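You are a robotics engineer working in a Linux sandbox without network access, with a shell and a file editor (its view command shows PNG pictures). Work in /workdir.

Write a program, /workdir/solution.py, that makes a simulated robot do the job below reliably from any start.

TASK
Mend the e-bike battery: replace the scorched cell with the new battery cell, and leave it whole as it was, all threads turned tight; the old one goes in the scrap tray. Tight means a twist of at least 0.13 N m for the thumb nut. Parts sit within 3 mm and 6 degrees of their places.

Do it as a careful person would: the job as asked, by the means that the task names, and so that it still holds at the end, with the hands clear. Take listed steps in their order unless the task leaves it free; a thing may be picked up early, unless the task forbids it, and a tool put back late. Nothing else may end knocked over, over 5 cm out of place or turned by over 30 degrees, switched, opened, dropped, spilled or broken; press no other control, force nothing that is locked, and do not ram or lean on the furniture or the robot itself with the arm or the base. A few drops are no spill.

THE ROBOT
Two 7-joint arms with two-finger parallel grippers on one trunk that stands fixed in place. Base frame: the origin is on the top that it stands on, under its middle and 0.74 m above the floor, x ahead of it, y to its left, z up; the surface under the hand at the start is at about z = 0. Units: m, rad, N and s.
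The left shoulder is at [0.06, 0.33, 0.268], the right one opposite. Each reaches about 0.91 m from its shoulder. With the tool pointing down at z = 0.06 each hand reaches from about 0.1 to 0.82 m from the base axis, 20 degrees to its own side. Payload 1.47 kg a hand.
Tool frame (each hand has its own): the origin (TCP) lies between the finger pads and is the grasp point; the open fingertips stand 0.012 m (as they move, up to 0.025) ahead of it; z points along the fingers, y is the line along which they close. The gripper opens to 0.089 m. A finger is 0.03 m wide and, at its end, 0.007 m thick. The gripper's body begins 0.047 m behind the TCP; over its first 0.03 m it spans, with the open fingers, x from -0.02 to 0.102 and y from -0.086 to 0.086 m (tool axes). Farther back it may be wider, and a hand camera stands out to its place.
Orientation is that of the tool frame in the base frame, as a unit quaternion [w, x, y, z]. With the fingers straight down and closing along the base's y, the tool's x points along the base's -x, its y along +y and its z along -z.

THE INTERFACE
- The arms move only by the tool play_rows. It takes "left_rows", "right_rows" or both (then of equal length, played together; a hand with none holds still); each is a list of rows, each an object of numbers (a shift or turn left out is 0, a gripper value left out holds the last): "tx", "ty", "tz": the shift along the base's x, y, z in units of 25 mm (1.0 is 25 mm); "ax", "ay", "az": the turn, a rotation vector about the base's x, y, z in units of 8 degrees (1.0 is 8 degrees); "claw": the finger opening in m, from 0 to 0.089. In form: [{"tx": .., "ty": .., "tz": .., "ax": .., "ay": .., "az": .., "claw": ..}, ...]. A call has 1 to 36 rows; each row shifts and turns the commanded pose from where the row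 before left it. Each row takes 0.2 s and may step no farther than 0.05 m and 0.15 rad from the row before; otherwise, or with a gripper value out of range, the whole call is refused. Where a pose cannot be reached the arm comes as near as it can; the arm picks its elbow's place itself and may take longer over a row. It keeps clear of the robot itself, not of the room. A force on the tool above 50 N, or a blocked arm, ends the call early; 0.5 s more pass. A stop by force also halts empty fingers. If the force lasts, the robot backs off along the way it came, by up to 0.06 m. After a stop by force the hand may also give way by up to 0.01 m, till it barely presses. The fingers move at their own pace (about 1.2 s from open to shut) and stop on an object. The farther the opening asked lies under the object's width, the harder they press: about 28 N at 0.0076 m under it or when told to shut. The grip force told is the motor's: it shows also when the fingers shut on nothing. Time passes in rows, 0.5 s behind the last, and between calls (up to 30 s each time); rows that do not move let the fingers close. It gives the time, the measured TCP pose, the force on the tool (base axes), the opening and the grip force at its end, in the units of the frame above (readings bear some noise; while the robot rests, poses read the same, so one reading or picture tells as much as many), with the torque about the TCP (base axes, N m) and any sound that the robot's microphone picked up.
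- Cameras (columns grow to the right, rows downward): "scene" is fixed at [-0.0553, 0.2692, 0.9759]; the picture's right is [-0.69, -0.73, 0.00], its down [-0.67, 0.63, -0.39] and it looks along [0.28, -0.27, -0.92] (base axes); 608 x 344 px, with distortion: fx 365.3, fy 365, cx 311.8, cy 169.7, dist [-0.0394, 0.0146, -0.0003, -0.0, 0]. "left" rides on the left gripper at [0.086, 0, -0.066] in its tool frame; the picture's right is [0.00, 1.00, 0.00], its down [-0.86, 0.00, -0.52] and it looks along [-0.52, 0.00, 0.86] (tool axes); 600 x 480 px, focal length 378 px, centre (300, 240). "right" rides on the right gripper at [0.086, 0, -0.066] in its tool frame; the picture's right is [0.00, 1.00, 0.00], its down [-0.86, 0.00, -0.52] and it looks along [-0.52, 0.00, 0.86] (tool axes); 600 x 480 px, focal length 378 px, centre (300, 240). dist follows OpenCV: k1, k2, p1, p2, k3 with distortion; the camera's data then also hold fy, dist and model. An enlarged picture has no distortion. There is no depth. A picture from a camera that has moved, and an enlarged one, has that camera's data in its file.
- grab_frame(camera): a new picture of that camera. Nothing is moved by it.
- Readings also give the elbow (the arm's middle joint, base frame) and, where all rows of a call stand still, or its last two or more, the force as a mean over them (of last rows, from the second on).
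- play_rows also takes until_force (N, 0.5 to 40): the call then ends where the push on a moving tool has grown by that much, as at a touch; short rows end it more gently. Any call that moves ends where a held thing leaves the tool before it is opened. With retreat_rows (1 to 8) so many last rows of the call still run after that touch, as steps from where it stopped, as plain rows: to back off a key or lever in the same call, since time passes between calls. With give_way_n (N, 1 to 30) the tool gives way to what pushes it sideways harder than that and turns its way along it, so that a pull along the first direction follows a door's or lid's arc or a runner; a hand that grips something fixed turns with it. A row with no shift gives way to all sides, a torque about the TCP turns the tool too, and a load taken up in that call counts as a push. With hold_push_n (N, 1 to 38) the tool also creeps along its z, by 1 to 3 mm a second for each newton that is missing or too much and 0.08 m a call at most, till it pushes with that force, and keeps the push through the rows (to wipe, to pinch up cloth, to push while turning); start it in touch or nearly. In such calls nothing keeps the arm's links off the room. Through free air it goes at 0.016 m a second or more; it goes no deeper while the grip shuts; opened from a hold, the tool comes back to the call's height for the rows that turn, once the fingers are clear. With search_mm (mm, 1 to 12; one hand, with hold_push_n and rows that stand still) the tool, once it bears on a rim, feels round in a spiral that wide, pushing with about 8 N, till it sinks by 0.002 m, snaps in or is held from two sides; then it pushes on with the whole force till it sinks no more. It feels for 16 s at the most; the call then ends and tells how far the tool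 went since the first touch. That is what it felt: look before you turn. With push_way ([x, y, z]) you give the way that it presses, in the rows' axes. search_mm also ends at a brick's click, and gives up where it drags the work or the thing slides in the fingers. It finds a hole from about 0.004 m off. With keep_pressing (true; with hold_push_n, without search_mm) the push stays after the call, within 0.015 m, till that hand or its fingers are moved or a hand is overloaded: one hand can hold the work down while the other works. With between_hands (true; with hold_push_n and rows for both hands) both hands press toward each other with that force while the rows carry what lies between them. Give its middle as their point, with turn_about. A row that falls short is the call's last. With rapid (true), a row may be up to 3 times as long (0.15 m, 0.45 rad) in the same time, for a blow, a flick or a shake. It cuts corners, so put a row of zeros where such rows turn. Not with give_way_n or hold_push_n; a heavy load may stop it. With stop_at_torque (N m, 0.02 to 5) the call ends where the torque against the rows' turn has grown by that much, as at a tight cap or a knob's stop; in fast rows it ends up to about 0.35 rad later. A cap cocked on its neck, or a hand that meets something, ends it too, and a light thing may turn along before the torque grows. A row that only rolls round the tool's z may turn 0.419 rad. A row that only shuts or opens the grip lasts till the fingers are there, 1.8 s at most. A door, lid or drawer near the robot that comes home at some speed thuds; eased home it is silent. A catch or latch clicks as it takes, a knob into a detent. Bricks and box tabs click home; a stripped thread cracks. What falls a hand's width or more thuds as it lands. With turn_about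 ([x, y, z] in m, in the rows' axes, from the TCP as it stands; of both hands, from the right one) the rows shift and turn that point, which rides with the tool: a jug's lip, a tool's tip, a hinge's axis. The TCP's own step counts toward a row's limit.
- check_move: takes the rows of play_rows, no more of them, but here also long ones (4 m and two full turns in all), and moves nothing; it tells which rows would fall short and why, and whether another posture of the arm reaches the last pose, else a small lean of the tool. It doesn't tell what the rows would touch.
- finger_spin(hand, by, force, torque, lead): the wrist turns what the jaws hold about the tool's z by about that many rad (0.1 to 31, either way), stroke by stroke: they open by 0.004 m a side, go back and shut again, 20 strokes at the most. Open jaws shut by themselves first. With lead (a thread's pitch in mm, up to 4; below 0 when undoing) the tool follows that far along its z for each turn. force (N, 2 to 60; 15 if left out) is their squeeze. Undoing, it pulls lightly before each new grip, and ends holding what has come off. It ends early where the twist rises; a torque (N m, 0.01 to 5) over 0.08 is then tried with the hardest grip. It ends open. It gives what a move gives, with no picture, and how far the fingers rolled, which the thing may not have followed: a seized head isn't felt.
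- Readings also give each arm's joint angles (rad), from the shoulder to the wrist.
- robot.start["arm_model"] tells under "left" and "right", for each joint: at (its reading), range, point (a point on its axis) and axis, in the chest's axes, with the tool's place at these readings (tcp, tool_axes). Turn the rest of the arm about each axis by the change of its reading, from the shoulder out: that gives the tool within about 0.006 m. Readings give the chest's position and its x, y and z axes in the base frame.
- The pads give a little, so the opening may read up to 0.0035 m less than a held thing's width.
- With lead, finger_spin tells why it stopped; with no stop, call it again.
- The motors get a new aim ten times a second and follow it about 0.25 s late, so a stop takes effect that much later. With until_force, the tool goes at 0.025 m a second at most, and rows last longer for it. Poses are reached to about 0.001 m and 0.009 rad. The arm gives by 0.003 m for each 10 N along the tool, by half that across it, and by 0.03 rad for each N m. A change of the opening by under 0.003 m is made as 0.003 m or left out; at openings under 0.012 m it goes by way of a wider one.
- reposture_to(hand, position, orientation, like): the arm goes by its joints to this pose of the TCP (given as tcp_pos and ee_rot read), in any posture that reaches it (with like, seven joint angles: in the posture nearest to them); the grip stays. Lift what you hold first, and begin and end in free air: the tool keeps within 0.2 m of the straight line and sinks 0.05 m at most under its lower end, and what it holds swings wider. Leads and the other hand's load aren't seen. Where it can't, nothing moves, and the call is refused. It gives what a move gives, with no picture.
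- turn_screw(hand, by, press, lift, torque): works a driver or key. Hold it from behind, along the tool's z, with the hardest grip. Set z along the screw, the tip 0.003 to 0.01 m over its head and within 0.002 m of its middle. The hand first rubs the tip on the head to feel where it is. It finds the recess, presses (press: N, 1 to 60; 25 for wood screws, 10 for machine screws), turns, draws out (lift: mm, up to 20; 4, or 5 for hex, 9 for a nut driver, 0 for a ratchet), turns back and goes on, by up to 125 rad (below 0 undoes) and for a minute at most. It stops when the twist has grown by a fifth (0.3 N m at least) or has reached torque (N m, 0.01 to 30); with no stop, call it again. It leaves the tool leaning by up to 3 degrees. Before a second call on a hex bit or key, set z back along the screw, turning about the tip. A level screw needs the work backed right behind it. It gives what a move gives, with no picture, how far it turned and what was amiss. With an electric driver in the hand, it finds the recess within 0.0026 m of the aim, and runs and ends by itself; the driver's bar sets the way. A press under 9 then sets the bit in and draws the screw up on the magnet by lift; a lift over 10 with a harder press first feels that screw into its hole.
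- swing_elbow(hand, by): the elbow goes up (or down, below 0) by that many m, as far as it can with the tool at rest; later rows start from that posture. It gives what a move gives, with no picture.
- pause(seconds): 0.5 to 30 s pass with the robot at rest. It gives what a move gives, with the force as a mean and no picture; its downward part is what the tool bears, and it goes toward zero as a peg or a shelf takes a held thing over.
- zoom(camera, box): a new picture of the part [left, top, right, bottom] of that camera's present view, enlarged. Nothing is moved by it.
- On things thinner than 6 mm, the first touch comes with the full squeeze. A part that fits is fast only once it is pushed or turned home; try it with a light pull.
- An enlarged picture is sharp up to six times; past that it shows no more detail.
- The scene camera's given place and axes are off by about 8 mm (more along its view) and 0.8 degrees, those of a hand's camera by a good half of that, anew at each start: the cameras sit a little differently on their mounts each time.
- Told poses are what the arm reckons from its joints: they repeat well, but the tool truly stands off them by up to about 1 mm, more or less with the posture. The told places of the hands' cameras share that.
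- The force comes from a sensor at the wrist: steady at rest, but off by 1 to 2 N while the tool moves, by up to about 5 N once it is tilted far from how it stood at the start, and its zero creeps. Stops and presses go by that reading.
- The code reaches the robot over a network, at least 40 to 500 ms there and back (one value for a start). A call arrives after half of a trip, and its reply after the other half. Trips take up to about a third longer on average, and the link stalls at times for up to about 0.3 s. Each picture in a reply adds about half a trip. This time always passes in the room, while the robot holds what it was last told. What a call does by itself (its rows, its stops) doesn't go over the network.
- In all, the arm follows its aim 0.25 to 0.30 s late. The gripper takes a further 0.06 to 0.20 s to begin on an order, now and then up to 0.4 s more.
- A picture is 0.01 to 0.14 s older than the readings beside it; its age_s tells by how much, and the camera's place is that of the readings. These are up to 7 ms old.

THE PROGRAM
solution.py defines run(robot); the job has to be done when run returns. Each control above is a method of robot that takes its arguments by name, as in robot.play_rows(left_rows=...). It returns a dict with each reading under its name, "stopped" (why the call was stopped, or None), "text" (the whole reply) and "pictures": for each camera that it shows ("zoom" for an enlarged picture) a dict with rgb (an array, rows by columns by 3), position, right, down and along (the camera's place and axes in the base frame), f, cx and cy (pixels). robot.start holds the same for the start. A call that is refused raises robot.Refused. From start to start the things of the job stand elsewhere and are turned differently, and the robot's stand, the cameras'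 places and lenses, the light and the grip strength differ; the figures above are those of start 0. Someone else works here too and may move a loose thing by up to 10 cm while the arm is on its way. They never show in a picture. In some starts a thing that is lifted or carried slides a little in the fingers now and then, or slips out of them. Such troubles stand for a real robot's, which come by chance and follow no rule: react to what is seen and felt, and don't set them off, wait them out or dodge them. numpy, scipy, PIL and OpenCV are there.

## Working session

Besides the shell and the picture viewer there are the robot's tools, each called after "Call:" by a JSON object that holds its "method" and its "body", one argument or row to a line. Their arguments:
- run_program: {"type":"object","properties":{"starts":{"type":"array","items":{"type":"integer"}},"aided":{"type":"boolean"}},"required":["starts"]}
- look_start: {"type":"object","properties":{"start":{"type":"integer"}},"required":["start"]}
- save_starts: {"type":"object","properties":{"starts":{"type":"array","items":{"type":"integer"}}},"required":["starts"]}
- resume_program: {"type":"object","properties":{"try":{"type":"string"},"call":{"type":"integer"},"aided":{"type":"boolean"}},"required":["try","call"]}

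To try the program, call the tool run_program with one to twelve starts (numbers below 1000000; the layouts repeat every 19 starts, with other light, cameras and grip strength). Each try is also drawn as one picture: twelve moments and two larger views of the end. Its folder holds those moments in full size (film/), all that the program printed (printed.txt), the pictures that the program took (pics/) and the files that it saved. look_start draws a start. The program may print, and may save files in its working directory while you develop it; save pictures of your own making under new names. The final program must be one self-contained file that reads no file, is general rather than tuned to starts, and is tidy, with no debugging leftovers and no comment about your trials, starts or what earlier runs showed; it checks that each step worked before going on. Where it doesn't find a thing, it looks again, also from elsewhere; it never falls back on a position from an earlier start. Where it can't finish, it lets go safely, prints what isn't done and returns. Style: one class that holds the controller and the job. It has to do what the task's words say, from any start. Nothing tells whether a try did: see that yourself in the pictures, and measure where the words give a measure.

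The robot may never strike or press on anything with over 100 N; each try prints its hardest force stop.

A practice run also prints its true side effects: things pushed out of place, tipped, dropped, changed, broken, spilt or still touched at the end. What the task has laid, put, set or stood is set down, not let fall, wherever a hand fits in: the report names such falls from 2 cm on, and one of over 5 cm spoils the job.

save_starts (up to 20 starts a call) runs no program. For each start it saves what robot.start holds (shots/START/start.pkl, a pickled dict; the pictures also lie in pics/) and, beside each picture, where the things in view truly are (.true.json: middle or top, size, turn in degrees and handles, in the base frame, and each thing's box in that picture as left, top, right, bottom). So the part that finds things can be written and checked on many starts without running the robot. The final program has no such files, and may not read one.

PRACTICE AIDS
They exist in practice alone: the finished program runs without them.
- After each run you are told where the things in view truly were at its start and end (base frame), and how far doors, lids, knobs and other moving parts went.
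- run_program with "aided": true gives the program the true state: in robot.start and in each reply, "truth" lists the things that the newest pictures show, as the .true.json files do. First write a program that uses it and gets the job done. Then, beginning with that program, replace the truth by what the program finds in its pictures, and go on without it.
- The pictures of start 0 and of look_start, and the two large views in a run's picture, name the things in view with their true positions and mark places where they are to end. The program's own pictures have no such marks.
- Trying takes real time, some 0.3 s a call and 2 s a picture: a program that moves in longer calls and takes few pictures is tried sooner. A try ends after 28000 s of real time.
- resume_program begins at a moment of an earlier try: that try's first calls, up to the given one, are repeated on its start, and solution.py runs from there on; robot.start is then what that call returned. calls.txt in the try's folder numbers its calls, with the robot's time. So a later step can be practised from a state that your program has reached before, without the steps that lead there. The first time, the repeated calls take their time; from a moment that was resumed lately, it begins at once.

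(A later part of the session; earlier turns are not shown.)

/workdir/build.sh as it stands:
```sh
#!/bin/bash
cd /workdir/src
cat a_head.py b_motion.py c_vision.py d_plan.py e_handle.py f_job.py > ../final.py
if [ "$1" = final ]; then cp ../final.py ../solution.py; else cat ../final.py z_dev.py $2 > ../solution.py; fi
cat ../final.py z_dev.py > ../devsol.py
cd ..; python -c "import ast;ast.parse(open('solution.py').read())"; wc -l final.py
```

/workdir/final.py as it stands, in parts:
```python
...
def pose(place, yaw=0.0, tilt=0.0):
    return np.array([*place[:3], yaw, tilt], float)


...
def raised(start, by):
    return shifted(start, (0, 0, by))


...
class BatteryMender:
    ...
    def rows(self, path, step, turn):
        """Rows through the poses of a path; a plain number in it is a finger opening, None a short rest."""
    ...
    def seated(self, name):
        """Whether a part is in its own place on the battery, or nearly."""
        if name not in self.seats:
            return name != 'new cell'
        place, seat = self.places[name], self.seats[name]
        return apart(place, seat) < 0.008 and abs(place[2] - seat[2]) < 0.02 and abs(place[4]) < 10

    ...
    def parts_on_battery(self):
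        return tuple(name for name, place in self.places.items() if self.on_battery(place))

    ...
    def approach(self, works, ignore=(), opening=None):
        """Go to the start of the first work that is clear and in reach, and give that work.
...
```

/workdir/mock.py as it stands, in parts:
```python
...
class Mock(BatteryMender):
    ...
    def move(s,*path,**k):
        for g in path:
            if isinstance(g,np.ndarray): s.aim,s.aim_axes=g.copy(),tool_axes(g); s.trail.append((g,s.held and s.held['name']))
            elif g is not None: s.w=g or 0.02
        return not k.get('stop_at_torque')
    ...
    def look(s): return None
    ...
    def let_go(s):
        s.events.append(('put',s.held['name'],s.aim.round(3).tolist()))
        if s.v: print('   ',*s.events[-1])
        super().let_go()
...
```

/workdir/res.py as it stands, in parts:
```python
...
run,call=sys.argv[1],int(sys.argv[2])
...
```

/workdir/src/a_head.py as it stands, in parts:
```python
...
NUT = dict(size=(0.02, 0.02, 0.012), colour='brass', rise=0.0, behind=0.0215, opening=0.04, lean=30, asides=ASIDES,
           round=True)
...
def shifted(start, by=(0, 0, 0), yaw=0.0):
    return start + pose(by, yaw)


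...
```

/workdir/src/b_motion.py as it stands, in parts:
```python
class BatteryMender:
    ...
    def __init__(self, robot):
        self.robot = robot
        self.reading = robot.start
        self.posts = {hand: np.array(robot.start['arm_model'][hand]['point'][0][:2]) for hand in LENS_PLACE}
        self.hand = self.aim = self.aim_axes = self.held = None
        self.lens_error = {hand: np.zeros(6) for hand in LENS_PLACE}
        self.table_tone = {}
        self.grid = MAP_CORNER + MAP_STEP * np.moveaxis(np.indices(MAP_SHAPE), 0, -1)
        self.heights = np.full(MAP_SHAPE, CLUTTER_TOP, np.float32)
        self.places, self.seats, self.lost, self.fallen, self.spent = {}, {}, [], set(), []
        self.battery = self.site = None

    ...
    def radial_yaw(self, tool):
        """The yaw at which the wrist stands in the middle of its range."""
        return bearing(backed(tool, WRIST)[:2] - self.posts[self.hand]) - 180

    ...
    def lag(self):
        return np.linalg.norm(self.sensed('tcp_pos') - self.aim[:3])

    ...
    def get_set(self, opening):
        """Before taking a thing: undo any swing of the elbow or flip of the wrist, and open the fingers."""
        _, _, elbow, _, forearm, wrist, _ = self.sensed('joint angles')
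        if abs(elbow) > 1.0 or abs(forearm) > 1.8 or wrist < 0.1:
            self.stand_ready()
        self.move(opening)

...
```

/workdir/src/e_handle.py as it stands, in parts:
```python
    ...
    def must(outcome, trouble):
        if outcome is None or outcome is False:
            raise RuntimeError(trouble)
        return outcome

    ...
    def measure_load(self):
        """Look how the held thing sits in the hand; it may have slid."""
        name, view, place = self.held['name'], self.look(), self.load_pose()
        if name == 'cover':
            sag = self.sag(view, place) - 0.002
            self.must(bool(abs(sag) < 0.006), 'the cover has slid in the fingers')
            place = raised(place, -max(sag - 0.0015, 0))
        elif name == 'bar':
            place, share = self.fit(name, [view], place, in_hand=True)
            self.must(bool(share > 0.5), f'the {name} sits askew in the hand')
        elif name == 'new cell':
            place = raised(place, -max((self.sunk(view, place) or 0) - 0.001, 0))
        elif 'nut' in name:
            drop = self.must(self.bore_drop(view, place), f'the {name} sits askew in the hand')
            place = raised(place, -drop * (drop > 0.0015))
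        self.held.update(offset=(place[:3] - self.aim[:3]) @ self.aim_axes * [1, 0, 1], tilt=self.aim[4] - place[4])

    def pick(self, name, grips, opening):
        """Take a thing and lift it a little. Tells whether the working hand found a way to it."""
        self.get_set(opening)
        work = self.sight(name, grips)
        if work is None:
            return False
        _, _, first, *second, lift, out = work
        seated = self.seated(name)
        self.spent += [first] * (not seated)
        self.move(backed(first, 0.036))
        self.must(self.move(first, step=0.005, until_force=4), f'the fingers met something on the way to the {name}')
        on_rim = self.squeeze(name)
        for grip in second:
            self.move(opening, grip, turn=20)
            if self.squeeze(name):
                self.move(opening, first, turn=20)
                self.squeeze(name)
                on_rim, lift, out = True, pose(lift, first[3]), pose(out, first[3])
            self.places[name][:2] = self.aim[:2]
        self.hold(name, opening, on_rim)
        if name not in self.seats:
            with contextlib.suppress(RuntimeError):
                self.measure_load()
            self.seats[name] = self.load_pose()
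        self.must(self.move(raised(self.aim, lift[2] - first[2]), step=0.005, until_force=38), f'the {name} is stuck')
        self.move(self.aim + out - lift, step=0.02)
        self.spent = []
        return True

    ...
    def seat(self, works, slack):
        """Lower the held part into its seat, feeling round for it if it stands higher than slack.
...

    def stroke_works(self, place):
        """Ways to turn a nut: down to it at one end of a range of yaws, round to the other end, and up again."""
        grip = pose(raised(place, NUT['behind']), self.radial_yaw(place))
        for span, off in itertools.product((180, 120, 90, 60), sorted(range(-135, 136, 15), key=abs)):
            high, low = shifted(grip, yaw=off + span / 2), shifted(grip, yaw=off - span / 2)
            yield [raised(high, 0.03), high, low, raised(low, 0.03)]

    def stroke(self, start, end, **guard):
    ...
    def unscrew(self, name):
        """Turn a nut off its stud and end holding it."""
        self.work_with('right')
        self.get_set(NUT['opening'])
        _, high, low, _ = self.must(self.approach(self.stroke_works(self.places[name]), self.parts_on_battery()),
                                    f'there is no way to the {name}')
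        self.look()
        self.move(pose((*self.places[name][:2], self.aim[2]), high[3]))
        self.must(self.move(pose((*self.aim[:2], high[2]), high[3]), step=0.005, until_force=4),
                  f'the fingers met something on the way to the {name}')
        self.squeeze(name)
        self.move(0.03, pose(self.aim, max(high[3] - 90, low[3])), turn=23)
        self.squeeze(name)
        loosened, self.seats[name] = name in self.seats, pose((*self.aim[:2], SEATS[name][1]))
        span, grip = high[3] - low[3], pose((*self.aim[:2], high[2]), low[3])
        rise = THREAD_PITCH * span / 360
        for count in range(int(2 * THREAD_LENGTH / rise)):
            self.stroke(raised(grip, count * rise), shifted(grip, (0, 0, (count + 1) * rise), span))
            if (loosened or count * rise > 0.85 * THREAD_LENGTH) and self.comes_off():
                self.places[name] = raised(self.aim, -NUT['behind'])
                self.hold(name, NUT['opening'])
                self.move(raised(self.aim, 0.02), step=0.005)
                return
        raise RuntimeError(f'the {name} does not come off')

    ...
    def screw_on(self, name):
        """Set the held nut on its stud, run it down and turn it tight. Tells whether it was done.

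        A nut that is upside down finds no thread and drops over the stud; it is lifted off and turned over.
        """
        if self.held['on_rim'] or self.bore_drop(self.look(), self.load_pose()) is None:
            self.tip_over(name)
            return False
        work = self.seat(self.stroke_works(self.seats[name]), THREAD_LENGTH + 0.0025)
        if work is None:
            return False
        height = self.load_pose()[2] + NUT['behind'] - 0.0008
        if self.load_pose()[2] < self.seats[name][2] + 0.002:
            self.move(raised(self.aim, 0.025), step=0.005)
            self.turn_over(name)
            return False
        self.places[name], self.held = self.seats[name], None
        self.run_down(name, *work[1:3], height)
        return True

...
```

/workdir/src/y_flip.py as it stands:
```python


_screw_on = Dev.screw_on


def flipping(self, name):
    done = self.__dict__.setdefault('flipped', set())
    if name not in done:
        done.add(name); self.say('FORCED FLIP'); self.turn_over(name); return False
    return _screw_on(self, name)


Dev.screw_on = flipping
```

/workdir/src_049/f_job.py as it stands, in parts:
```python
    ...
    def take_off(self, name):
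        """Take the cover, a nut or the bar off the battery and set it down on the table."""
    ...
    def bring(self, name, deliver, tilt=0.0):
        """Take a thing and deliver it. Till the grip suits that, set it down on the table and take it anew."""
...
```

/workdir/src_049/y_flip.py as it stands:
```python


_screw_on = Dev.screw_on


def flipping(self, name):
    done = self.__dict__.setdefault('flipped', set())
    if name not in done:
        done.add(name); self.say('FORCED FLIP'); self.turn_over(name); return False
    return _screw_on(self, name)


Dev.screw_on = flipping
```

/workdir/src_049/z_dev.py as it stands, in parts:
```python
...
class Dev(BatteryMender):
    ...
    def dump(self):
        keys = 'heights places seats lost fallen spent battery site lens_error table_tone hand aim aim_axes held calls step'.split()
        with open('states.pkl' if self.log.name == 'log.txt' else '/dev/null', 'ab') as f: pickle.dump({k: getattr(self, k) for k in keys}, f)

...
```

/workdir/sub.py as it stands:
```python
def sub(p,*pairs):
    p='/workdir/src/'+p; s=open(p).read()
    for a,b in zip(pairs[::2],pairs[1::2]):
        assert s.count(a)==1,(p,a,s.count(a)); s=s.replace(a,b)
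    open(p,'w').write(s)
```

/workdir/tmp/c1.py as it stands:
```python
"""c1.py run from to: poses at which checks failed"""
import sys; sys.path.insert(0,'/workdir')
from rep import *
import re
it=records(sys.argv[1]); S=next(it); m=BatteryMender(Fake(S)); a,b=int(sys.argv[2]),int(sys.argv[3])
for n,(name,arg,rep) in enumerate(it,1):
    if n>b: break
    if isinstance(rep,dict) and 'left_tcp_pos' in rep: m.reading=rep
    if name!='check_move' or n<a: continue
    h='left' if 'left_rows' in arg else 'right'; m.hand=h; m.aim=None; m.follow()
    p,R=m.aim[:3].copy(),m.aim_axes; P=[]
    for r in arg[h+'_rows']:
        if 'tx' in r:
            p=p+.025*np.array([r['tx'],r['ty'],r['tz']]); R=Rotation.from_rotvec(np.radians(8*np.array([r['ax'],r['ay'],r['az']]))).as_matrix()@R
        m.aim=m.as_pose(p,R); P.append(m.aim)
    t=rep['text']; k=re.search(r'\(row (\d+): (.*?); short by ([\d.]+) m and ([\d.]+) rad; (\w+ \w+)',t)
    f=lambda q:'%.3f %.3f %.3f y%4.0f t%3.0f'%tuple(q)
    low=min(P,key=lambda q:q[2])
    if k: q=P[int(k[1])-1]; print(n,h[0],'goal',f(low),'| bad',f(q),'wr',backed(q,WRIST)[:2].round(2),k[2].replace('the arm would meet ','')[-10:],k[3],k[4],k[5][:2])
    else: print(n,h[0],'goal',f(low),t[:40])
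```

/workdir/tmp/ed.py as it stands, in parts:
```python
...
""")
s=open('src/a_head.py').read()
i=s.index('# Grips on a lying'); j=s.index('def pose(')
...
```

View /workdir/runs/051_start273/film.png

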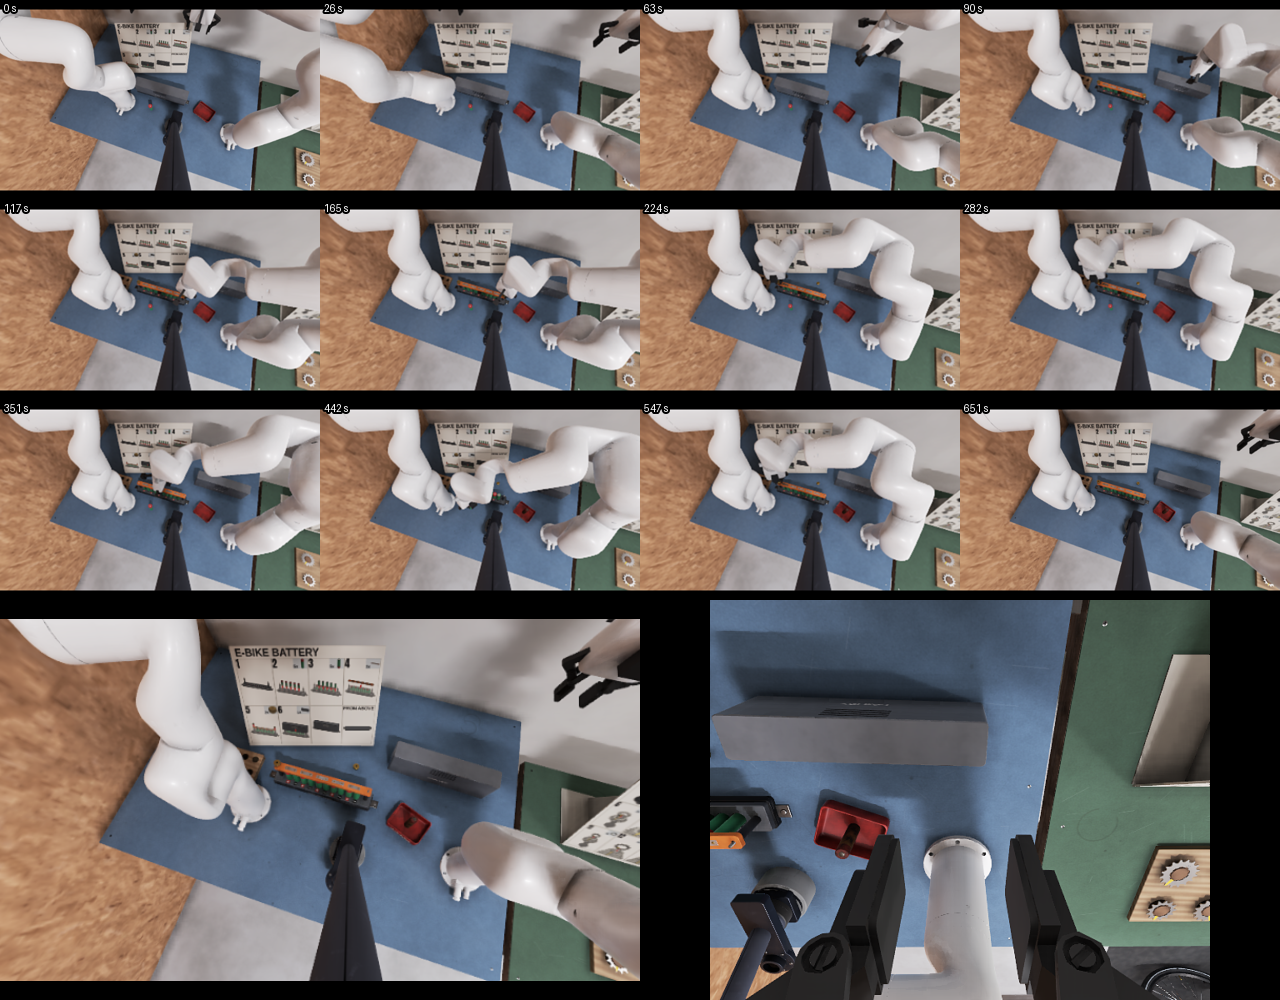

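```bash
cd /workdir && python tmp/c1.py 051_start273 319 328; echo; grep -h 'approach = \[\[0.17[0-9]* 0.26' <(sed 's/  */ /g; s/\[ /[/g; s/ \]/]/g' runs/051_start27[37]/log.txt runs/04[3-9]_*/log.txt) | grep '0.1145' | cut -c1-170 | head -20
```

```text
319 r goal 0.270 0.131 0.050 y -99 t  0 | bad 0.175 0.267 0.115 y-131 t  0 wr [0.17 0.27] bot's body 0.0 0.122 an
320 r goal 0.270 0.131 0.062 y -99 t  0 | bad 0.175 0.267 0.115 y-131 t  0 wr [0.17 0.27] bot's body 0.0 0.122 an
321 r goal 0.270 0.131 0.050 y -99 t  0 | bad 0.175 0.267 0.115 y-146 t  0 wr [0.17 0.27] bot's body 0.0 0.384 an
322 r goal 0.270 0.131 0.062 y -99 t  0 | bad 0.175 0.267 0.115 y-146 t  0 wr [0.17 0.27] bot's body 0.0 0.367 an
323 r goal 0.270 0.131 0.050 y -99 t  0 | bad 0.175 0.267 0.115 y-131 t  0 wr [0.17 0.27] bot's body 0.0 0.122 no
324 r goal 0.270 0.131 0.050 y -99 t  0 | bad 0.175 0.267 0.115 y-146 t  0 wr [0.17 0.27] bot's body 0.0 0.384 no
325 r goal 0.270 0.131 0.050 y -99 t  0 | bad 0.175 0.267 0.115 y-141 t  0 wr [0.17 0.27] bot's body 0.0 0.279 no
326 r goal 0.270 0.131 0.050 y -99 t  0 | bad 0.175 0.267 0.115 y-136 t  0 wr [0.17 0.27] bot's body 0.0 0.192 no
327 r goal 0.270 0.131 0.050 y -99 t  0 every row is in reach

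 116 207.2 < approach = [[0.1748 0.2665 0.1445 -160.8989 0.], [0.1748 0.2665 0.1145 -160.8989 0.], [0.1748 0.2665 0.1145 -250.8989 0.], [0.1748 0.2665 0.1445 -250.8989 0.
 328 505.2 < approach = [[0.1748 0.267 0.1445 -130.8807 0.], [0.1748 0.267 0.1145 -130.8807 0.], [0.1748 0.267 0.1145 -250.8807 0.], [0.1748 0.267 0.1445 -250.8807 0.]] (
 364 536.4 < approach = [[0.1748 0.267 0.1445 -130.8807 0.], [0.1748 0.267 0.1145 -130.8807 0.], [0.1748 0.267 0.1145 -250.8807 0.], [0.1748 0.267 0.1445 -250.8807 0.]] (
 386 558.3 < approach = [[0.1748 0.267 0.1945 -250.8807 0.], [0.1748 0.267 0.1545 -250.8807 0.], [0.1748 0.267 0.1145 -250.8807 0.], [0.1748 0.267 0.1145 -160.8807 0.], [
 427 590.7 < approach = [[0.1724 0.266 0.1945 -250.6762 0.], [0.1724 0.266 0.1545 -250.6762 0.], [0.1724 0.266 0.1145 -250.6762 0.], [0.1724 0.266 0.1145 -160.6762 0.], [
 464 620.4 < approach = [[0.1722 0.2659 0.1945 -250.6584 0.], [0.1722 0.2659 0.1545 -250.6584 0.], [0.1722 0.2659 0.1145 -250.6584 0.], [0.1722 0.2659 0.1145 -160.6584 0.
 108 231.7 < approach = [[0.1755 0.265 0.1445 -145.9835 0.], [0.1755 0.265 0.1145 -145.9835 0.], [0.1755 0.265 0.1145 -265.9835 0.], [0.1755 0.265 0.1445 -265.9835 0.]] (
 360 671.9 < approach = [[0.1756 0.2658 0.1445 -145.982 0.], [0.1756 0.2658 0.1145 -145.982 0.], [0.1756 0.2658 0.1145 -265.982 0.], [0.1756 0.2658 0.1445 -265.982 0.]] (
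 124 221.8 < approach = [[0.1752 0.2671 0.1445 -160.9167 0.], [0.1752 0.2671 0.1145 -160.9167 0.], [0.1752 0.2671 0.1145 -250.9167 0.], [0.1752 0.2671 0.1445 -250.9167 0.
 124 227.6 < approach = [[0.1745 0.2664 0.1445 -160.8686 0.], [0.1745 0.2664 0.1145 -160.8686 0.], [0.1745 0.2664 0.1145 -250.8686 0.], [0.1745 0.2664 0.1445 -250.8686 0.
 109 209.6 < approach = [[0.1754 0.2654 0.1445 -145.9663 0.], [0.1754 0.2654 0.1145 -145.9663 0.], [0.1754 0.2654 0.1145 -265.9663 0.], [0.1754 0.2654 0.1445 -265.9663 0.
 108 211.1 < approach = [[0.1751 0.2664 0.1445 -145.9192 0.], [0.1751 0.2664 0.1145 -145.9192 0.], [0.1751 0.2664 0.1145 -265.9192 0.], [0.1751 0.2664 0.1445 -265.9192 0.
 417 618.6 < approach = [[0.1748 0.2669 0.1445 -145.885 0.], [0.1748 0.2669 0.1145 -145.885 0.], [0.1748 0.2669 0.1145 -265.885 0.], [0.1748 0.2669 0.1445 -265.885 0.]] (
 108 232.1 < approach = [[0.1754 0.2683 0.1445 -145.9135 0.], [0.1754 0.2683 0.1145 -145.9135 0.], [0.1754 0.2683 0.1145 -265.9135 0.], [0.1754 0.2683 0.1445 -265.9135 0.
 403 702.2 < approach = [[0.1747 0.2668 0.1445 -145.8754 0.], [0.1747 0.2668 0.1145 -145.8754 0.], [0.1747 0.2668 0.1145 -265.8754 0.], [0.1747 0.2668 0.1445 -265.8754 0.
 486 811.9 < approach = [[0.1747 0.2668 0.1445 -145.8754 0.], [0.1747 0.2668 0.1145 -145.8754 0.], [0.1747 0.2668 0.1145 -265.8754 0.], [0.1747 0.2668 0.1445 -265.8754 0.
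```

```bash
cd /workdir && cat > tmp/b1.py <<'E'
P=lambda z,y: pose((0.1748,0.267,z),y)
for w in (None,0.028,0.04,0.06):
    for hi in (-131,-146,-161):
        path=[raised(m.aim,0.1),P(0.1445,hi),*([w] if w else []),P(0.1145,hi),P(0.1145,-251),P(0.1145,hi)]
        t=m.call('check_move',right_rows=m.rows(path,0.05,12))['text']; print(w,hi,t[:150])
E
python res.py 051_start273 318 tmp/b1.py
```

```text
1523 final.py
state at call 318 step 9
```

Call:
{"method": "resume_program", "body": {
  "try": "051_start273",
  "call": 318,
  "aided": true
}}

```text
start 273: the program ran to its end; ended at 502 s after 12 calls; force stops 0; side effects: pack nut0 is still touched; picture: runs/052_start273/film.png
truly, at the start (base frame, m): battery cell middle [0.066, 0.16, 0.035], turned 60.0 degrees; battery cover middle [0.175, 0.13, 0.06], turned -90.0 degrees; pack scrap top [0.142, -0.151, 0.004], turned -112.0 degrees; battery leaflet middle [0.405, 0.244, 0.133], turned -73.0 degrees
truly, at the end (base frame, m): 
None -131 every row is in reach
None -146 every row is in reach
None -161 every row is in reach
0.028 -131 every row is in reach
0.028 -146 every row is in reach
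0.028 -161 every row is in reach
0.04 -131 every row is in reach
0.04 -146 every row is in reach
0.04 -161 every row is in reach
0.06 -131 every row is in reach
0.06 -146 every row is in reach
0.06 -161 every row is in reach
```

```bash
cd /workdir && python tmp/c1.py 051_start273 100 116; echo; python tmp/c1.py 051_start273 376 386; echo; python tmp/c1.py 051_start277 100 110;  python tmp/c1.py 051_start277 345 362
```

```text
100 r goal 0.175 0.267 0.114 y -71 t -0 | bad 0.175 0.267 0.114 y-111 t -0 wr [0.18 0.27] bot's body 0.0 0.227 no
101 r goal 0.175 0.267 0.114 y -86 t -0 | bad 0.175 0.267 0.114 y-106 t -0 wr [0.18 0.27] bot's body 0.0 0.14 no
102 r goal 0.175 0.267 0.114 y-101 t -0 | bad 0.175 0.267 0.144 y-101 t -0 wr [0.18 0.27]  other arm 0.004 0.0 no
103 r goal 0.175 0.267 0.114 y-116 t -0 | bad 0.175 0.267 0.144 y-116 t -0 wr [0.18 0.27]  other arm 0.007 0.0 no
104 r goal 0.175 0.267 0.114 y-131 t -0 | bad 0.175 0.267 0.144 y-131 t -0 wr [0.18 0.27]  other arm 0.006 0.0 an
105 r goal 0.175 0.267 0.114 y-131 t -0 | bad 0.175 0.267 0.114 y-131 t -0 wr [0.18 0.27] bot's body 0.011 0.0 an
106 r goal 0.175 0.267 0.114 y-146 t -0 | bad 0.175 0.267 0.114 y-146 t -0 wr [0.18 0.27] bot's body 0.006 0.0 an
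107 r goal 0.175 0.267 0.114 y-146 t -0 | bad 0.175 0.267 0.114 y-146 t -0 wr [0.18 0.27] bot's body 0.005 0.0 an
108 r goal 0.175 0.267 0.114 y -71 t -0 | bad 0.175 0.267 0.114 y-107 t -0 wr [0.18 0.27] bot's body 0.0 0.157 an
109 r goal 0.175 0.267 0.114 y -71 t -0 | bad 0.175 0.267 0.114 y-107 t -0 wr [0.18 0.27] bot's body 0.0 0.14 an
110 r goal 0.175 0.267 0.114 y -86 t -0 | bad 0.175 0.267 0.114 y-104 t -0 wr [0.18 0.27] bot's body 0.0 0.105 no
111 r goal 0.175 0.267 0.114 y-101 t -0 | bad 0.175 0.267 0.144 y-101 t -0 wr [0.18 0.27]  other arm 0.004 0.0 no
112 r goal 0.175 0.267 0.114 y-116 t -0 | bad 0.175 0.267 0.144 y-116 t -0 wr [0.18 0.27]  other arm 0.007 0.0 no
113 r goal 0.175 0.267 0.114 y-131 t -0 | bad 0.175 0.267 0.144 y-131 t -0 wr [0.18 0.27]  other arm 0.006 0.0 no
114 r goal 0.175 0.267 0.114 y-146 t -0 | bad 0.175 0.267 0.114 y-146 t -0 wr [0.18 0.27] bot's body 0.006 0.0 no
115 r goal 0.175 0.267 0.114 y-161 t -0 every row is in reach

376 r goal 0.175 0.267 0.114 y-161 t  0 | bad 0.175 0.267 0.114 y-143 t  0 wr [0.18 0.27] bot's body 0.0 0.087 an
377 r goal 0.175 0.267 0.114 y-161 t  0 | bad 0.175 0.267 0.114 y-143 t  0 wr [0.18 0.27] bot's body 0.0 0.087 an
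378 r goal 0.175 0.267 0.114 y-176 t  0 | bad 0.175 0.267 0.154 y-176 t  0 wr [0.18 0.27]  other arm 0.041 0.0 an
379 r goal 0.175 0.267 0.114 y-176 t  0 | bad 0.175 0.267 0.154 y-176 t  0 wr [0.18 0.27]  other arm 0.042 0.0 an
380 r goal 0.175 0.267 0.114 y-191 t -0 | bad 0.175 0.267 0.194 y-191 t -0 wr [0.18 0.27]  other arm 0.015 0.0 no
381 r goal 0.175 0.267 0.114 y-206 t  0 | bad 0.175 0.267 0.194 y-206 t  0 wr [0.18 0.27]  other arm 0.007 0.0 no
382 r goal 0.175 0.267 0.114 y-221 t  0 | bad 0.175 0.267 0.194 y-221 t  0 wr [0.18 0.27]  other arm 0.012 0.0 no
383 r goal 0.175 0.267 0.114 y-236 t -0 | bad 0.175 0.267 0.154 y-236 t -0 wr [0.18 0.27]  other arm 0.04 0.0 an
384 r goal 0.175 0.267 0.114 y-236 t  0 | bad 0.175 0.267 0.154 y-236 t  0 wr [0.18 0.27]  other arm 0.042 0.0 an
385 r goal 0.175 0.267 0.114 y-251 t -0 every row is in reach

100 r goal 0.176 0.265 0.114 y -86 t  0 | bad 0.176 0.265 0.114 y-106 t  0 wr [0.18 0.26] bot's body 0.0 0.122 an
101 r goal 0.176 0.265 0.114 y -86 t  0 | bad 0.176 0.265 0.114 y-106 t  0 wr [0.18 0.26] bot's body 0.0 0.122 no
102 r goal 0.176 0.265 0.114 y-101 t  0 | bad 0.176 0.265 0.144 y-101 t  0 wr [0.18 0.26]  other arm 0.004 0.017 no
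103 r goal 0.176 0.265 0.114 y-116 t  0 | bad 0.176 0.265 0.144 y-116 t  0 wr [0.18 0.26]  other arm 0.006 0.017 an
104 r goal 0.176 0.265 0.114 y-116 t  0 | bad 0.176 0.265 0.144 y-116 t  0 wr [0.18 0.26]  other arm 0.005 0.052 an
105 r goal 0.176 0.265 0.114 y-131 t  0 | bad 0.176 0.265 0.144 y-131 t  0 wr [0.18 0.27]  other arm 0.004 0.0 an
106 r goal 0.176 0.265 0.114 y-131 t  0 | bad 0.176 0.265 0.114 y-131 t  0 wr [0.18 0.27] bot's body 0.011 0.0 an
107 r goal 0.176 0.265 0.114 y-146 t  0 every row is in reach
349 r goal 0.280 -0.061 0.049 y-114 t  0 | bad 0.176 0.266 0.114 y-131 t  0 wr [0.18 0.27] bot's body 0.0 0.314 an
350 r goal 0.280 -0.061 0.049 y-114 t  0 | bad 0.176 0.266 0.114 y-131 t  0 wr [0.18 0.27] bot's body 0.0 0.332 an
351 r goal 0.280 -0.061 0.049 y-114 t  0 | bad 0.176 0.266 0.114 y-146 t  0 wr [0.18 0.27] bot's body 0.0 0.384 an
352 r goal 0.280 -0.061 0.049 y-114 t  0 | bad 0.176 0.266 0.114 y-126 t  0 wr [0.18 0.27] bot's body 0.0 0.262 an
353 r goal 0.280 -0.061 0.049 y-114 t  0 | bad 0.176 0.266 0.114 y-131 t  0 wr [0.18 0.27] bot's body 0.0 0.314 no
354 r goal 0.280 -0.061 0.049 y-114 t  0 | bad 0.176 0.266 0.114 y-146 t  0 wr [0.18 0.27] bot's body 0.0 0.384 no
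355 r goal 0.280 -0.061 0.049 y-114 t  0 | bad 0.176 0.266 0.114 y-121 t  0 wr [0.18 0.27] bot's body 0.0 0.14 no
356 r goal 0.280 -0.061 0.049 y-114 t  0 | bad 0.176 0.266 0.114 y-116 t  0 wr [0.18 0.27] bot's body 0.009 0.0 no
357 r goal 0.280 -0.061 0.049 y-114 t  0 | bad 0.176 0.266 0.114 y-131 t  0 wr [0.18 0.27] bot's body 0.009 0.0 an
358 r goal 0.280 -0.061 0.049 y-114 t  0 | bad 0.176 0.266 0.114 y-131 t  0 wr [0.18 0.27] bot's body 0.009 0.0 an
359 r goal 0.280 -0.061 0.049 y-114 t  0 every row is in reach
```

```bash
cd /workdir && cat > tmp/e30.py <<'E'
from sub import sub
sub('e_handle.py', '''    def stroke_works(self, place):
        """Ways to turn a nut: down to it at one end of a range of yaws, round to the other end, and up again."""
        grip = pose(raised(place, NUT['behind']), self.radial_yaw(place))
        for span, off in itertools.product((180, 120, 90, 60), sorted(range(-135, 136, 15), key=abs)):
            high, low = shifted(grip, yaw=off + span / 2), shifted(grip, yaw=off - span / 2)
            yield [raised(high, 0.03), high, low, raised(low, 0.03)]
''', '''    def stroke_works(self, name, place):
        """Ways to turn a nut: down to it at one end of a range of yaws, round to the other end, and up again.

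        The range that it was undone in comes first, as the robot has checked that one with open fingers.
        """
        ranges = [self.radial_yaw(place) + off + np.array([span, -span]) / 2
                  for span in (180, 120, 90, 60) for off in sorted(range(-135, 136, 15), key=abs)]
        for yaws in (self.strokes.get(name, ranges[0]), *ranges):
            high, low = (pose(raised(place, NUT['behind']), yaw) for yaw in yaws)
            yield [raised(high, 0.03), high, low, raised(low, 0.03)]
''', '''        self.get_set(NUT['opening'])
        _, high, low, _ = self.must(self.approach(self.stroke_works(self.places[name]), self.parts_on_battery()),
                                    f'there is no way to the {name}')
        self.look()
        self.move(pose((*self.places[name][:2], self.aim[2]), high[3]))
''', '''        self.get_set(NUT['opening'] + 0.006)
        _, high, low, _ = self.must(self.approach(self.stroke_works(name, self.places[name]), self.parts_on_battery()),
                                    f'there is no way to the {name}')
        self.strokes[name] = high[3], low[3]
        self.look()
        self.move(NUT['opening'], pose((*self.places[name][:2], self.aim[2]), high[3]))
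''', '''self.seat(self.stroke_works(self.seats[name]),''', '''self.seat(self.stroke_works(name, self.seats[name]),''',
'''        self.must(self.move(raised(self.aim, lift[2] - first[2]), step=0.005, until_force=38), f'the {name} is stuck')
''', '''        grip = self.aim
        if not self.move(raised(grip, lift[2] - first[2]), step=0.005, slack=1, until_force=38) or self.lag() > 0.012:
            self.move(grip)
            self.let_go()
            raise RuntimeError(f'the {name} is stuck')
''')
sub('a_head.py', '''        self.places, self.seats, self.lost, self.fallen, self.spent = {}, {}, [], set(), []
''', '''        self.places, self.seats, self.strokes = {}, {}, {}
        self.lost, self.fallen, self.spent = [], set(), []
''') if 'self.places, self.seats, self.lost' in open('src/a_head.py').read() else sub('b_motion.py', '''        self.places, self.seats, self.lost, self.fallen, self.spent = {}, {}, [], set(), []
''', '''        self.places, self.seats, self.strokes = {}, {}, {}
        self.lost, self.fallen, self.spent = [], set(), []
''')
sub('f_job.py', '''        if 'nut' in name:
            self.bring(name, lambda: self.screw_on(name))
''', '''        if 'nut' in name:
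            if self.seated(name):
                self.take_off(name)
            self.bring(name, lambda: self.screw_on(name))
''')
sub('z_dev.py', "'heights places seats lost", "'heights places seats strokes lost")
E
PYTHONPATH=. python tmp/e30.py && ./build.sh && timeout 500 python mock.py q 7 11 2>&1 | tail -6
f() { awk -v a=$2 -v b=$3 '$1>=a && $1<=b' runs/$1/log.txt | grep -v '> approach\|TRUTH battery cell\|work_with' | sed 's/  */ /g; s/\[ /[/g; s/ \]/]/g' | cut -c1-${4:-250}; }; f 051_start277 285 312; echo; f 051_start282 230 250
```

```text
1535 final.py
layout 7 The battery is mended.
    [('r', [0.065, 0.16, 0.07, -45.55, 0.0])] 6s
layout 11 The battery is mended.
    [('r', [0.049, 0.226, 0.076, -57.861, 45.0]), ('r', [0.27, 0.23, 0.07, -35.556, 0.0])] 20s
 286 556.3 play 17 aim [0.2701 0.05 0.1374 -89.9976 0.] at [0.2714, 0.0498, 0.137] w 0.0446 g 0.0 F [0.1, 0.9, -1.1] J [1.1,0.0,0.0,2.3,0.0,0.8,-0.5] 
 286 556.3 < approach = [[0.2701 0.05 0.1374 -89.9976 0.], [0.2701 0.16 0.1374 -89.9976 0.], [0.2701 0.16 0.0274 -89.9976 0.], [0.2701 0.16 0.0494 -89.9976 0.], [0.2701 0.16 0.0494 -89.9976 0.]] 
 286 556.3 > find bar
 287 556.3 < fit bar [<view 287>] [0.2741 0.156 0.0043 -92. 0.] = [[0.2699 0.1602 0.0043 -89.9566 0.], 0.9828] 
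 287 556.3 < fit bar [<view 287>] [0.2701 0.16 0.0043 -89.9976 0.] = [[0.2699 0.1602 0.0043 -89.9566 0.], 0.9828] 
 287 556.3 < fit bar [<view 287>] [0.2699 0.1602 0.0043 -89.9566 0.] = [[0.2699 0.1602 0.0043 -89.9566 0.], 0.9828] 
 287 556.3 < fit bar [<view 287>] [0.2699 0.1602 0.0043 -89.9566 0.] = [[0.2699 0.1602 0.0043 -89.9566 0.], 0.9828] 
 287 556.3 < spot bar [<view 287>] [0.2701 0.16 0.0043 -89.9976 0.] 0.14 = [[0.2699 0.1602 0.0043 -89.9566 0.], 0.9828] (0.7s)
 289 559.4 play 3 aim [0.2699 0.1602 0.1374 -89.9566 0.] at [0.27, 0.1612, 0.1368] w 0.0446 g 0.1 F [-0.2, 0.8, -1.2] J [1.2,0.3,-0.0,1.9,0.0,0.9,-0.4] 
 290 559.4 < fit bar [<view 290>] [0.2699 0.1602 0.0043 -89.9566 0.] = [[0.2703 0.1598 0.0043 -90.0109 0.], 0.9913] 
 291 560.9 play 2 aim [0.2699 0.1602 0.0634 -89.9566 0.] at [0.2701, 0.1608, 0.0647] w 0.0446 g 0.1 F [0.0, 1.0, -1.0] J [1.2,0.4,-0.0,2.0,0.0,0.7,-0.4] 
 292 563.3 play 8 {'until_force': 4} aim [0.2699 0.1602 0.0274 -89.9566 0.] at [0.2698, 0.1603, 0.0273] w 0.0446 g 0.1 F [-0.2, 0.6, -1.1] J [1.2,0.5,-0.0,2.0,0.0,0.6,-0.4] 
 293 564.9 play 1 aim [0.2699 0.1602 0.0274 -89.9566 0.] at [0.2698, 0.1603, 0.0276] w 0.0241 g 27.5 F [-0.3, 1.0, -0.9] J [1.2,0.5,-0.0,2.0,0.0,0.6,-0.4] 
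 294 566.7 play 5 {'until_force': 38} aim [0.2699 0.1602 0.0494 -89.9566 0.] at [0.2697, 0.16, 0.0502] w 0.0241 g 28.0 F [-0.2, 0.9, -1.7] J [1.2,0.5,-0.0,2.0,0.0,0.7,-0.4] 
 295 567.6 play 1 aim [0.2699 0.1602 0.0494 -89.9566 0.] at [0.2697, 0.16, 0.0498] w 0.0241 g 28.0 F [0.1, 0.6, -1.8] J [1.2,0.5,-0.0,2.0,0.0,0.7,-0.4] 
 295 567.6 < pick = True (0.9s)
 295 567.6 > seat [[[0.1764 0.1291 0.1414 -90.0848 -0.2621], [0.1764 0.1291 0.1058 -90.0848 -0.2621]]] 0.003
 297 570.7 play 10 aim [0.1764 0.1291 0.1414 -90.0848 -0.2621] at [0.1765, 0.1289, 0.1416] w 0.0241 g 27.9 F [0.1, 0.8, -1.9] J [1.2,0.1,0.1,2.2,-0.0,0.9,-0.2] 
 297 570.7 < approach = [[0.1764 0.1291 0.1414 -90.0848 -0.2621], [0.1764 0.1291 0.1058 -90.0848 -0.2621]] 
 297 570.7 > measure_load
 298 570.7 < fit bar [<view 298>] [0.1766 0.1285 0.1184 -89.9843 -0.2639] = [[0.1766 0.1287 0.1181 -89.9843 -0.9806], 0.6023] 
 299 572.1 play 1 aim [0.1764 0.1285 0.1416 -90.0848 0.7167] at [0.1765, 0.1292, 0.1417] w 0.0241 g 27.7 F [0.1, 1.0, -1.8] J [1.2,0.1,0.1,2.2,-0.0,0.8,-0.2] 
 300 574.5 play 14 {'until_force': 3.0} aim [0.1764 0.1285 0.0881 -90.0848 0.7167] at [0.1765, 0.1298, 0.1226] w 0.0241 g 28.3 F [-0.1, 0.3, -0.3] J [1.2,0.1,0.1,2.2,-0.0,0.8,-0.2] !! stopped in row 7 (right hand): the force on the tool changed by as
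 300 574.5 < touch_down [0.1764 0.1285 0.1061 -90.0848 0.7167] = 0.01649 
 301 576.3 play 9 {'until_force': 6} aim [0.1764 0.1285 0.0881 -90.0848 0.7167] at [0.1765, 0.1292, 0.1122] w 0.0241 g 28.1 F [-0.4, 0.4, 0.0] J [1.2,0.2,0.1,2.2,-0.0,0.7,-0.2] !! stopped in row 6 (right hand): the force on the tool changed by as muc
 301 576.3 < touch_down [0.1764 0.1285 0.1061 -90.0848 0.7167] 6 = 0.00609 
 302 593.7 play 3 {'hold_push_n': 8, 'search_mm': 5, 'push_way': [0, 0, -1]} aim [0.1765 0.1292 0.1122 -90.1584 1.7014] at [0.1713, 0.1288, 0.1119] w 0.0241 g 27.6 F [1.2, -1.7, 6.2] J [1.2,0.2,0.1,2.2,-0.0,0.8,-0.2] !! the right tool went since the 
 303 595.0 paus 0 {'seconds': 0.5} aim [0.1765 0.1292 0.1122 -90.1584 1.7014] at [0.171, 0.1293, 0.112] w 0.0241 g 28.0 F [0.8, -1.0, 5.3] J [1.2,0.2,0.1,2.2,-0.0,0.8,-0.2] 
 304 596.0 play 1 aim [0.171 0.1293 0.112 -91.2951 0.9705] at [0.1705, 0.1289, 0.1116] w 0.0241 g 27.7 F [0.4, 1.2, 1.9] J [1.2,0.2,0.1,2.2,-0.0,0.8,-0.2] 
 305 597.3 play 3 aim [0.171 0.1293 0.1414 -91.2951 0.9705] at [0.1702, 0.1279, 0.139] w 0.0241 g 27.6 F [-0.2, 0.8, -1.8] J [1.2,0.1,0.1,2.2,-0.0,0.8,-0.2] 
 305 597.3 < seat RAISED the bar does not go into its seat
 305 597.3 < put_on RAISED the bar does not go into its seat
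 305 597.3 > recover
 305 597.3 > put_aside
 305 597.3 > put ~
 307 600.8 play 12 aim [0.27 0.1595 0.0477 -90.0751 0.7167] at [0.2691, 0.1583, 0.0459] w 0.0241 g 28.5 F [-0.1, 0.8, -2.0] J [1.1,0.5,0.1,2.0,-0.0,0.7,-0.4] 
 307 600.8 < approach = [[0.27 0.1595 0.0477 -90.0751 0.7167], [0.27 0.1595 0.0277 -90.0751 0.7167], [0.27 0.1585 0.1077 -90.0751 0.7167], [0.27 0.1595 0.0277 -90.0751 0.7167]] 
 308 602.6 play 10 {'until_force': 3.0} aim [0.27 0.1595 0.0097 -90.0751 0.7167] at [0.2696, 0.1583, 0.033] w 0.0241 g 27.3 F [-0.1, 0.6, -0.7] J [1.1,0.5,0.1,2.0,-0.0,0.7,-0.4] !! stopped in row 6 (right hand): the force on the tool changed by as mu
 308 602.6 < touch_down [0.27 0.1595 0.0277 -90.0751 0.7167] = 0.005282 
 309 604.5 play 6 {'until_force': 8} aim [0.27 0.1595 0.0097 -90.0751 0.7167] at [0.2688, 0.1585, 0.0269] w 0.0241 g 28.0 F [-0.1, 0.8, -0.1] J [1.1,0.5,0.1,2.0,-0.1,0.6,-0.4] !! stopped in row 5 (right hand): the force on the tool changed by as much
 309 604.5 < touch_down [0.27 0.1595 0.0277 -90.0751 0.7167] 8 = -0.0008181 
 309 604.5 > let_go
 310 605.9 play 1 aim [0.2688 0.1585 0.0269 -89.5955 0.3234] at [0.2688, 0.1584, 0.0268] w 0.0454 g 0.1 F [0.0, 0.9, -1.3] J [1.1,0.5,0.1,2.0,-0.1,0.6,-0.4] 
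 311 607.4 play 3 aim [0.2688 0.1579 0.1369 -89.5955 0.3234] at [0.2696, 0.1575, 0.1377] w 0.0454 g 0.0 F [-0.2, 0.8, -1.3] J [1.1,0.3,0.1,1.9,-0.0,0.9,-0.4] 
 311 607.4 < put = True 
 311 607.4 > find bar
 312 607.4 < fit bar [<view 312>] [0.2728 0.2268 0.0043 -92. 0.] = [[0.2685 0.2323 0.0043 -89.635 0.], 0.987] 
 312 607.4 < fit bar [<view 312>] [0.2688 0.1588 0.0043 -89.5955 0.] = [[0.269 0.164 0.0043 -89.6404 0.], 0] 
 312 607.4 < fit bar [<view 312>] [0.2685 0.2323 0.0043 -89.635 0.] = [[0.2685 0.2323 0.0043 -89.6351 0.], 0.987] 
 312 607.4 < fit bar [<view 312>] [0.2685 0.2323 0.0043 -89.6404 0.] = [[0.2685 0.2323 0.0043 -89.6351 0.], 0.987] 
 312 607.4 < spot bar [<view 312>] [0.2688 0.1588 0.0034 -89.5955 0.] 0.14 = [[0.2685 0.2323 0.0043 -89.635 0.], 0.987] (0.6s)
 312 607.4 > put_on bar
 312 607.4 > fetch bar 0
 312 607.4 > pick bar ~ 0.045

 230 432.6 play 14 {'until_force': 3.0} aim [0.2749 0.0315 0.0877 -89.6182 0.0906] at [0.2749, 0.0312, 0.1056] w 0.024 g 28.1 F [-1.3, -0.7, -0.3] J [1.1,0.0,-0.0,2.4,0.0,0.7,-0.6] !! stopped in row 11 (right hand): the force on the tool changed by a
 230 432.6 < touch_down [0.2749 0.0315 0.1057 -89.6182 0.0906] = -0.0001119 
 230 432.6 < seat = [[0.2749 0.0302 0.1414 -89.6182 0.0511], [0.2749 0.0302 0.1058 -89.6182 0.0511]] 
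 230 432.6 > let_go
 231 434.0 play 1 aim [0.2749 0.0312 0.1056 -89.3517 0.0009] at [0.275, 0.0313, 0.1055] w 0.0451 g 0.0 F [-0.6, -0.3, -0.2] J [1.1,0.0,-0.0,2.4,0.0,0.7,-0.6] 
 232 435.1 play 3 aim [0.2749 0.0312 0.2156 -89.3517 0.0009] at [0.2742, 0.0303, 0.2157] w 0.0451 g 0.1 F [-0.6, -0.3, -0.3] J [1.0,-0.2,-0.0,2.2,0.0,1.1,-0.5] 
 232 435.1 > put_on second nut
 232 435.1 > fetch second nut 0
 232 435.1 > pick second nut ~ 0.04
 233 436.1 play 1 aim [0.2749 0.0312 0.2156 -89.3517 0.0009] at [0.2744, 0.0306, 0.2161] w 0.04 g 0.0 F [-0.6, -0.3, -0.3] J [1.0,-0.2,-0.0,2.2,0.0,1.1,-0.5] 
 235 438.8 play 9 aim [0.1801 0.1315 0.1075 -119.5926 0.] at [0.1792, 0.1318, 0.1073] w 0.04 g 0.2 F [-0.4, -0.2, -0.4] J [1.2,0.2,0.2,2.2,-0.1,0.8,0.3] 
 235 438.8 < approach = [[0.1801 0.1315 0.1075 -119.5926 0.], [0.1801 0.1315 0.0675 -119.5926 0.], [0.1801 0.1315 0.0275 -119.5926 0.], [0.1801 0.1315 0.0275 -29.5926 0.], [0.1801 0.1315 0.0495 -29.5926 0.], [0.1801 0.1315 0.0495 -29.5926 0.]] 
 235 438.8 > find second nut
 236 438.8 < fit second nut [<view 236>] [0.1761 0.1275 0.006 -180. 0.] = [[0.1803 0.1311 0.006 -180. 0.], 1] 
 236 438.8 < fit second nut [<view 236>] [0.1801 0.1315 0.006 -180. 0.] = [[0.1803 0.1311 0.006 -180. 0.], 1] 
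 236 438.8 < spot second nut [<view 236>] [0.1801 0.1315 0.006 -180. 0.] 0.14 = [[0.1803 0.1311 0.006 -180. 0.], 1] 
 238 440.0 play 1 aim [0.1803 0.1311 0.0675 -119.5926 0.] at [0.1804, 0.1313, 0.0679] w 0.04 g 0.1 F [-0.6, -0.2, -0.3] J [1.2,0.3,0.2,2.2,-0.1,0.7,0.3] 
 239 440.0 < fit second nut [<view 239>] [0.1803 0.1311 0.006 -180. 0.] = [[0.1799 0.1311 0.006 -180. 0.], 0.8636] 
 240 441.0 play 1 aim [0.1803 0.1311 0.0635 -119.5926 0.] at [0.1798, 0.1305, 0.0632] w 0.04 g 0.1 F [-0.8, -0.5, -0.3] J [1.2,0.3,0.2,2.2,-0.1,0.6,0.3] 
 241 443.1 play 8 {'until_force': 4} aim [0.1803 0.1311 0.0275 -119.5926 0.] at [0.1802, 0.1311, 0.0269] w 0.04 g 0.0 F [-0.4, -0.1, -0.1] J [1.2,0.4,0.1,2.2,-0.1,0.6,0.3] 
 242 444.7 play 1 aim [0.1803 0.1311 0.0275 -119.5926 0.] at [0.18, 0.1308, 0.0271] w 0.0 g 22.1 F [-0.4, -0.3, -0.4] J [1.2,0.4,0.1,2.2,-0.1,0.6,0.3] 
 242 444.7 < pick RAISED the fingers missed the second nut
 242 444.7 < fetch RAISED the fingers missed the second nut
 242 444.7 < put_on RAISED the fingers missed the second nut
 242 444.7 > recover
 243 446.3 play 1 aim [0.1803 0.1311 0.0275 -119.5926 0.] at [0.1801, 0.1308, 0.0271] w 0.04 g 0.1 F [-0.4, -0.4, -0.3] J [1.2,0.4,0.1,2.2,-0.1,0.6,0.3] 
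 244 447.3 play 2 aim [0.1803 0.1311 0.1075 -119.5926 0.] at [0.1791, 0.1303, 0.1072] w 0.04 g 0.0 F [-0.4, -0.4, -0.3] J [1.2,0.2,0.1,2.2,-0.0,0.8,0.3] 
 244 447.3 > put_on second nut
 244 447.3 > fetch second nut 0
 244 447.3 > pick second nut ~ 0.04
 245 448.1 play 1 aim [0.1803 0.1311 0.1075 -119.5926 0.] at [0.1792, 0.1306, 0.1072] w 0.04 g 0.0 F [-0.5, -0.2, -0.1] J [1.2,0.2,0.1,2.2,-0.0,0.8,0.3] 
 247 450.6 play 9 aim [0.1803 0.1311 0.1075 -89.6257 0.] at [0.1802, 0.1306, 0.1073] w 0.04 g 0.2 F [-0.7, -0.5, 0.0] J [1.1,0.2,0.2,2.2,-0.0,0.8,-0.2] 
 247 450.6 < approach = [[0.1803 0.1311 0.1075 -89.6257 0.], [0.1803 0.1311 0.0675 -89.6257 0.], [0.1803 0.1311 0.0275 -89.6257 0.], [0.1803 0.1311 0.0275 0.3743 0.], [0.1803 0.1311 0.0495 0.3743 0.], [0.1803 0.1311 0.0495 0.3743 0.]] 
 247 450.6 > find second nut
 248 450.6 < fit second nut [<view 248>] [0.1403 0.0911 0.006 -180. 0.] = [[0.1394 0.0893 0.006 -180. 0.], 0.5263] 
 248 450.6 < fit second nut [<view 248>] [0.1803 0.1311 0.006 -180. 0.] = [[0.1803 0.1311 0.006 -180. 0.], 0] 
 248 450.6 < spot second nut [<view 248>] [0.1803 0.1311 0.006 -180. 0.] 0.14 = [[0.1394 0.0893 0.006 -180. 0.], 0.5263] 
 250 453.7 play 11 aim [0.17 0.08 0.36 -105.0184 45.] at [0.169, 0.0795, 0.3602] w 0.04 g 0.1 F [0.4, -0.8, -0.4] J [1.1,-0.7,0.2,2.6,0.2,0.5,-0.2] 
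 250 453.7 < approach = [[0.17 0.08 0.36 -105.0184 45.]] 
```

```bash
cd /workdir && ./build.sh dev y_flip.py
```

```text
1535 final.py
```

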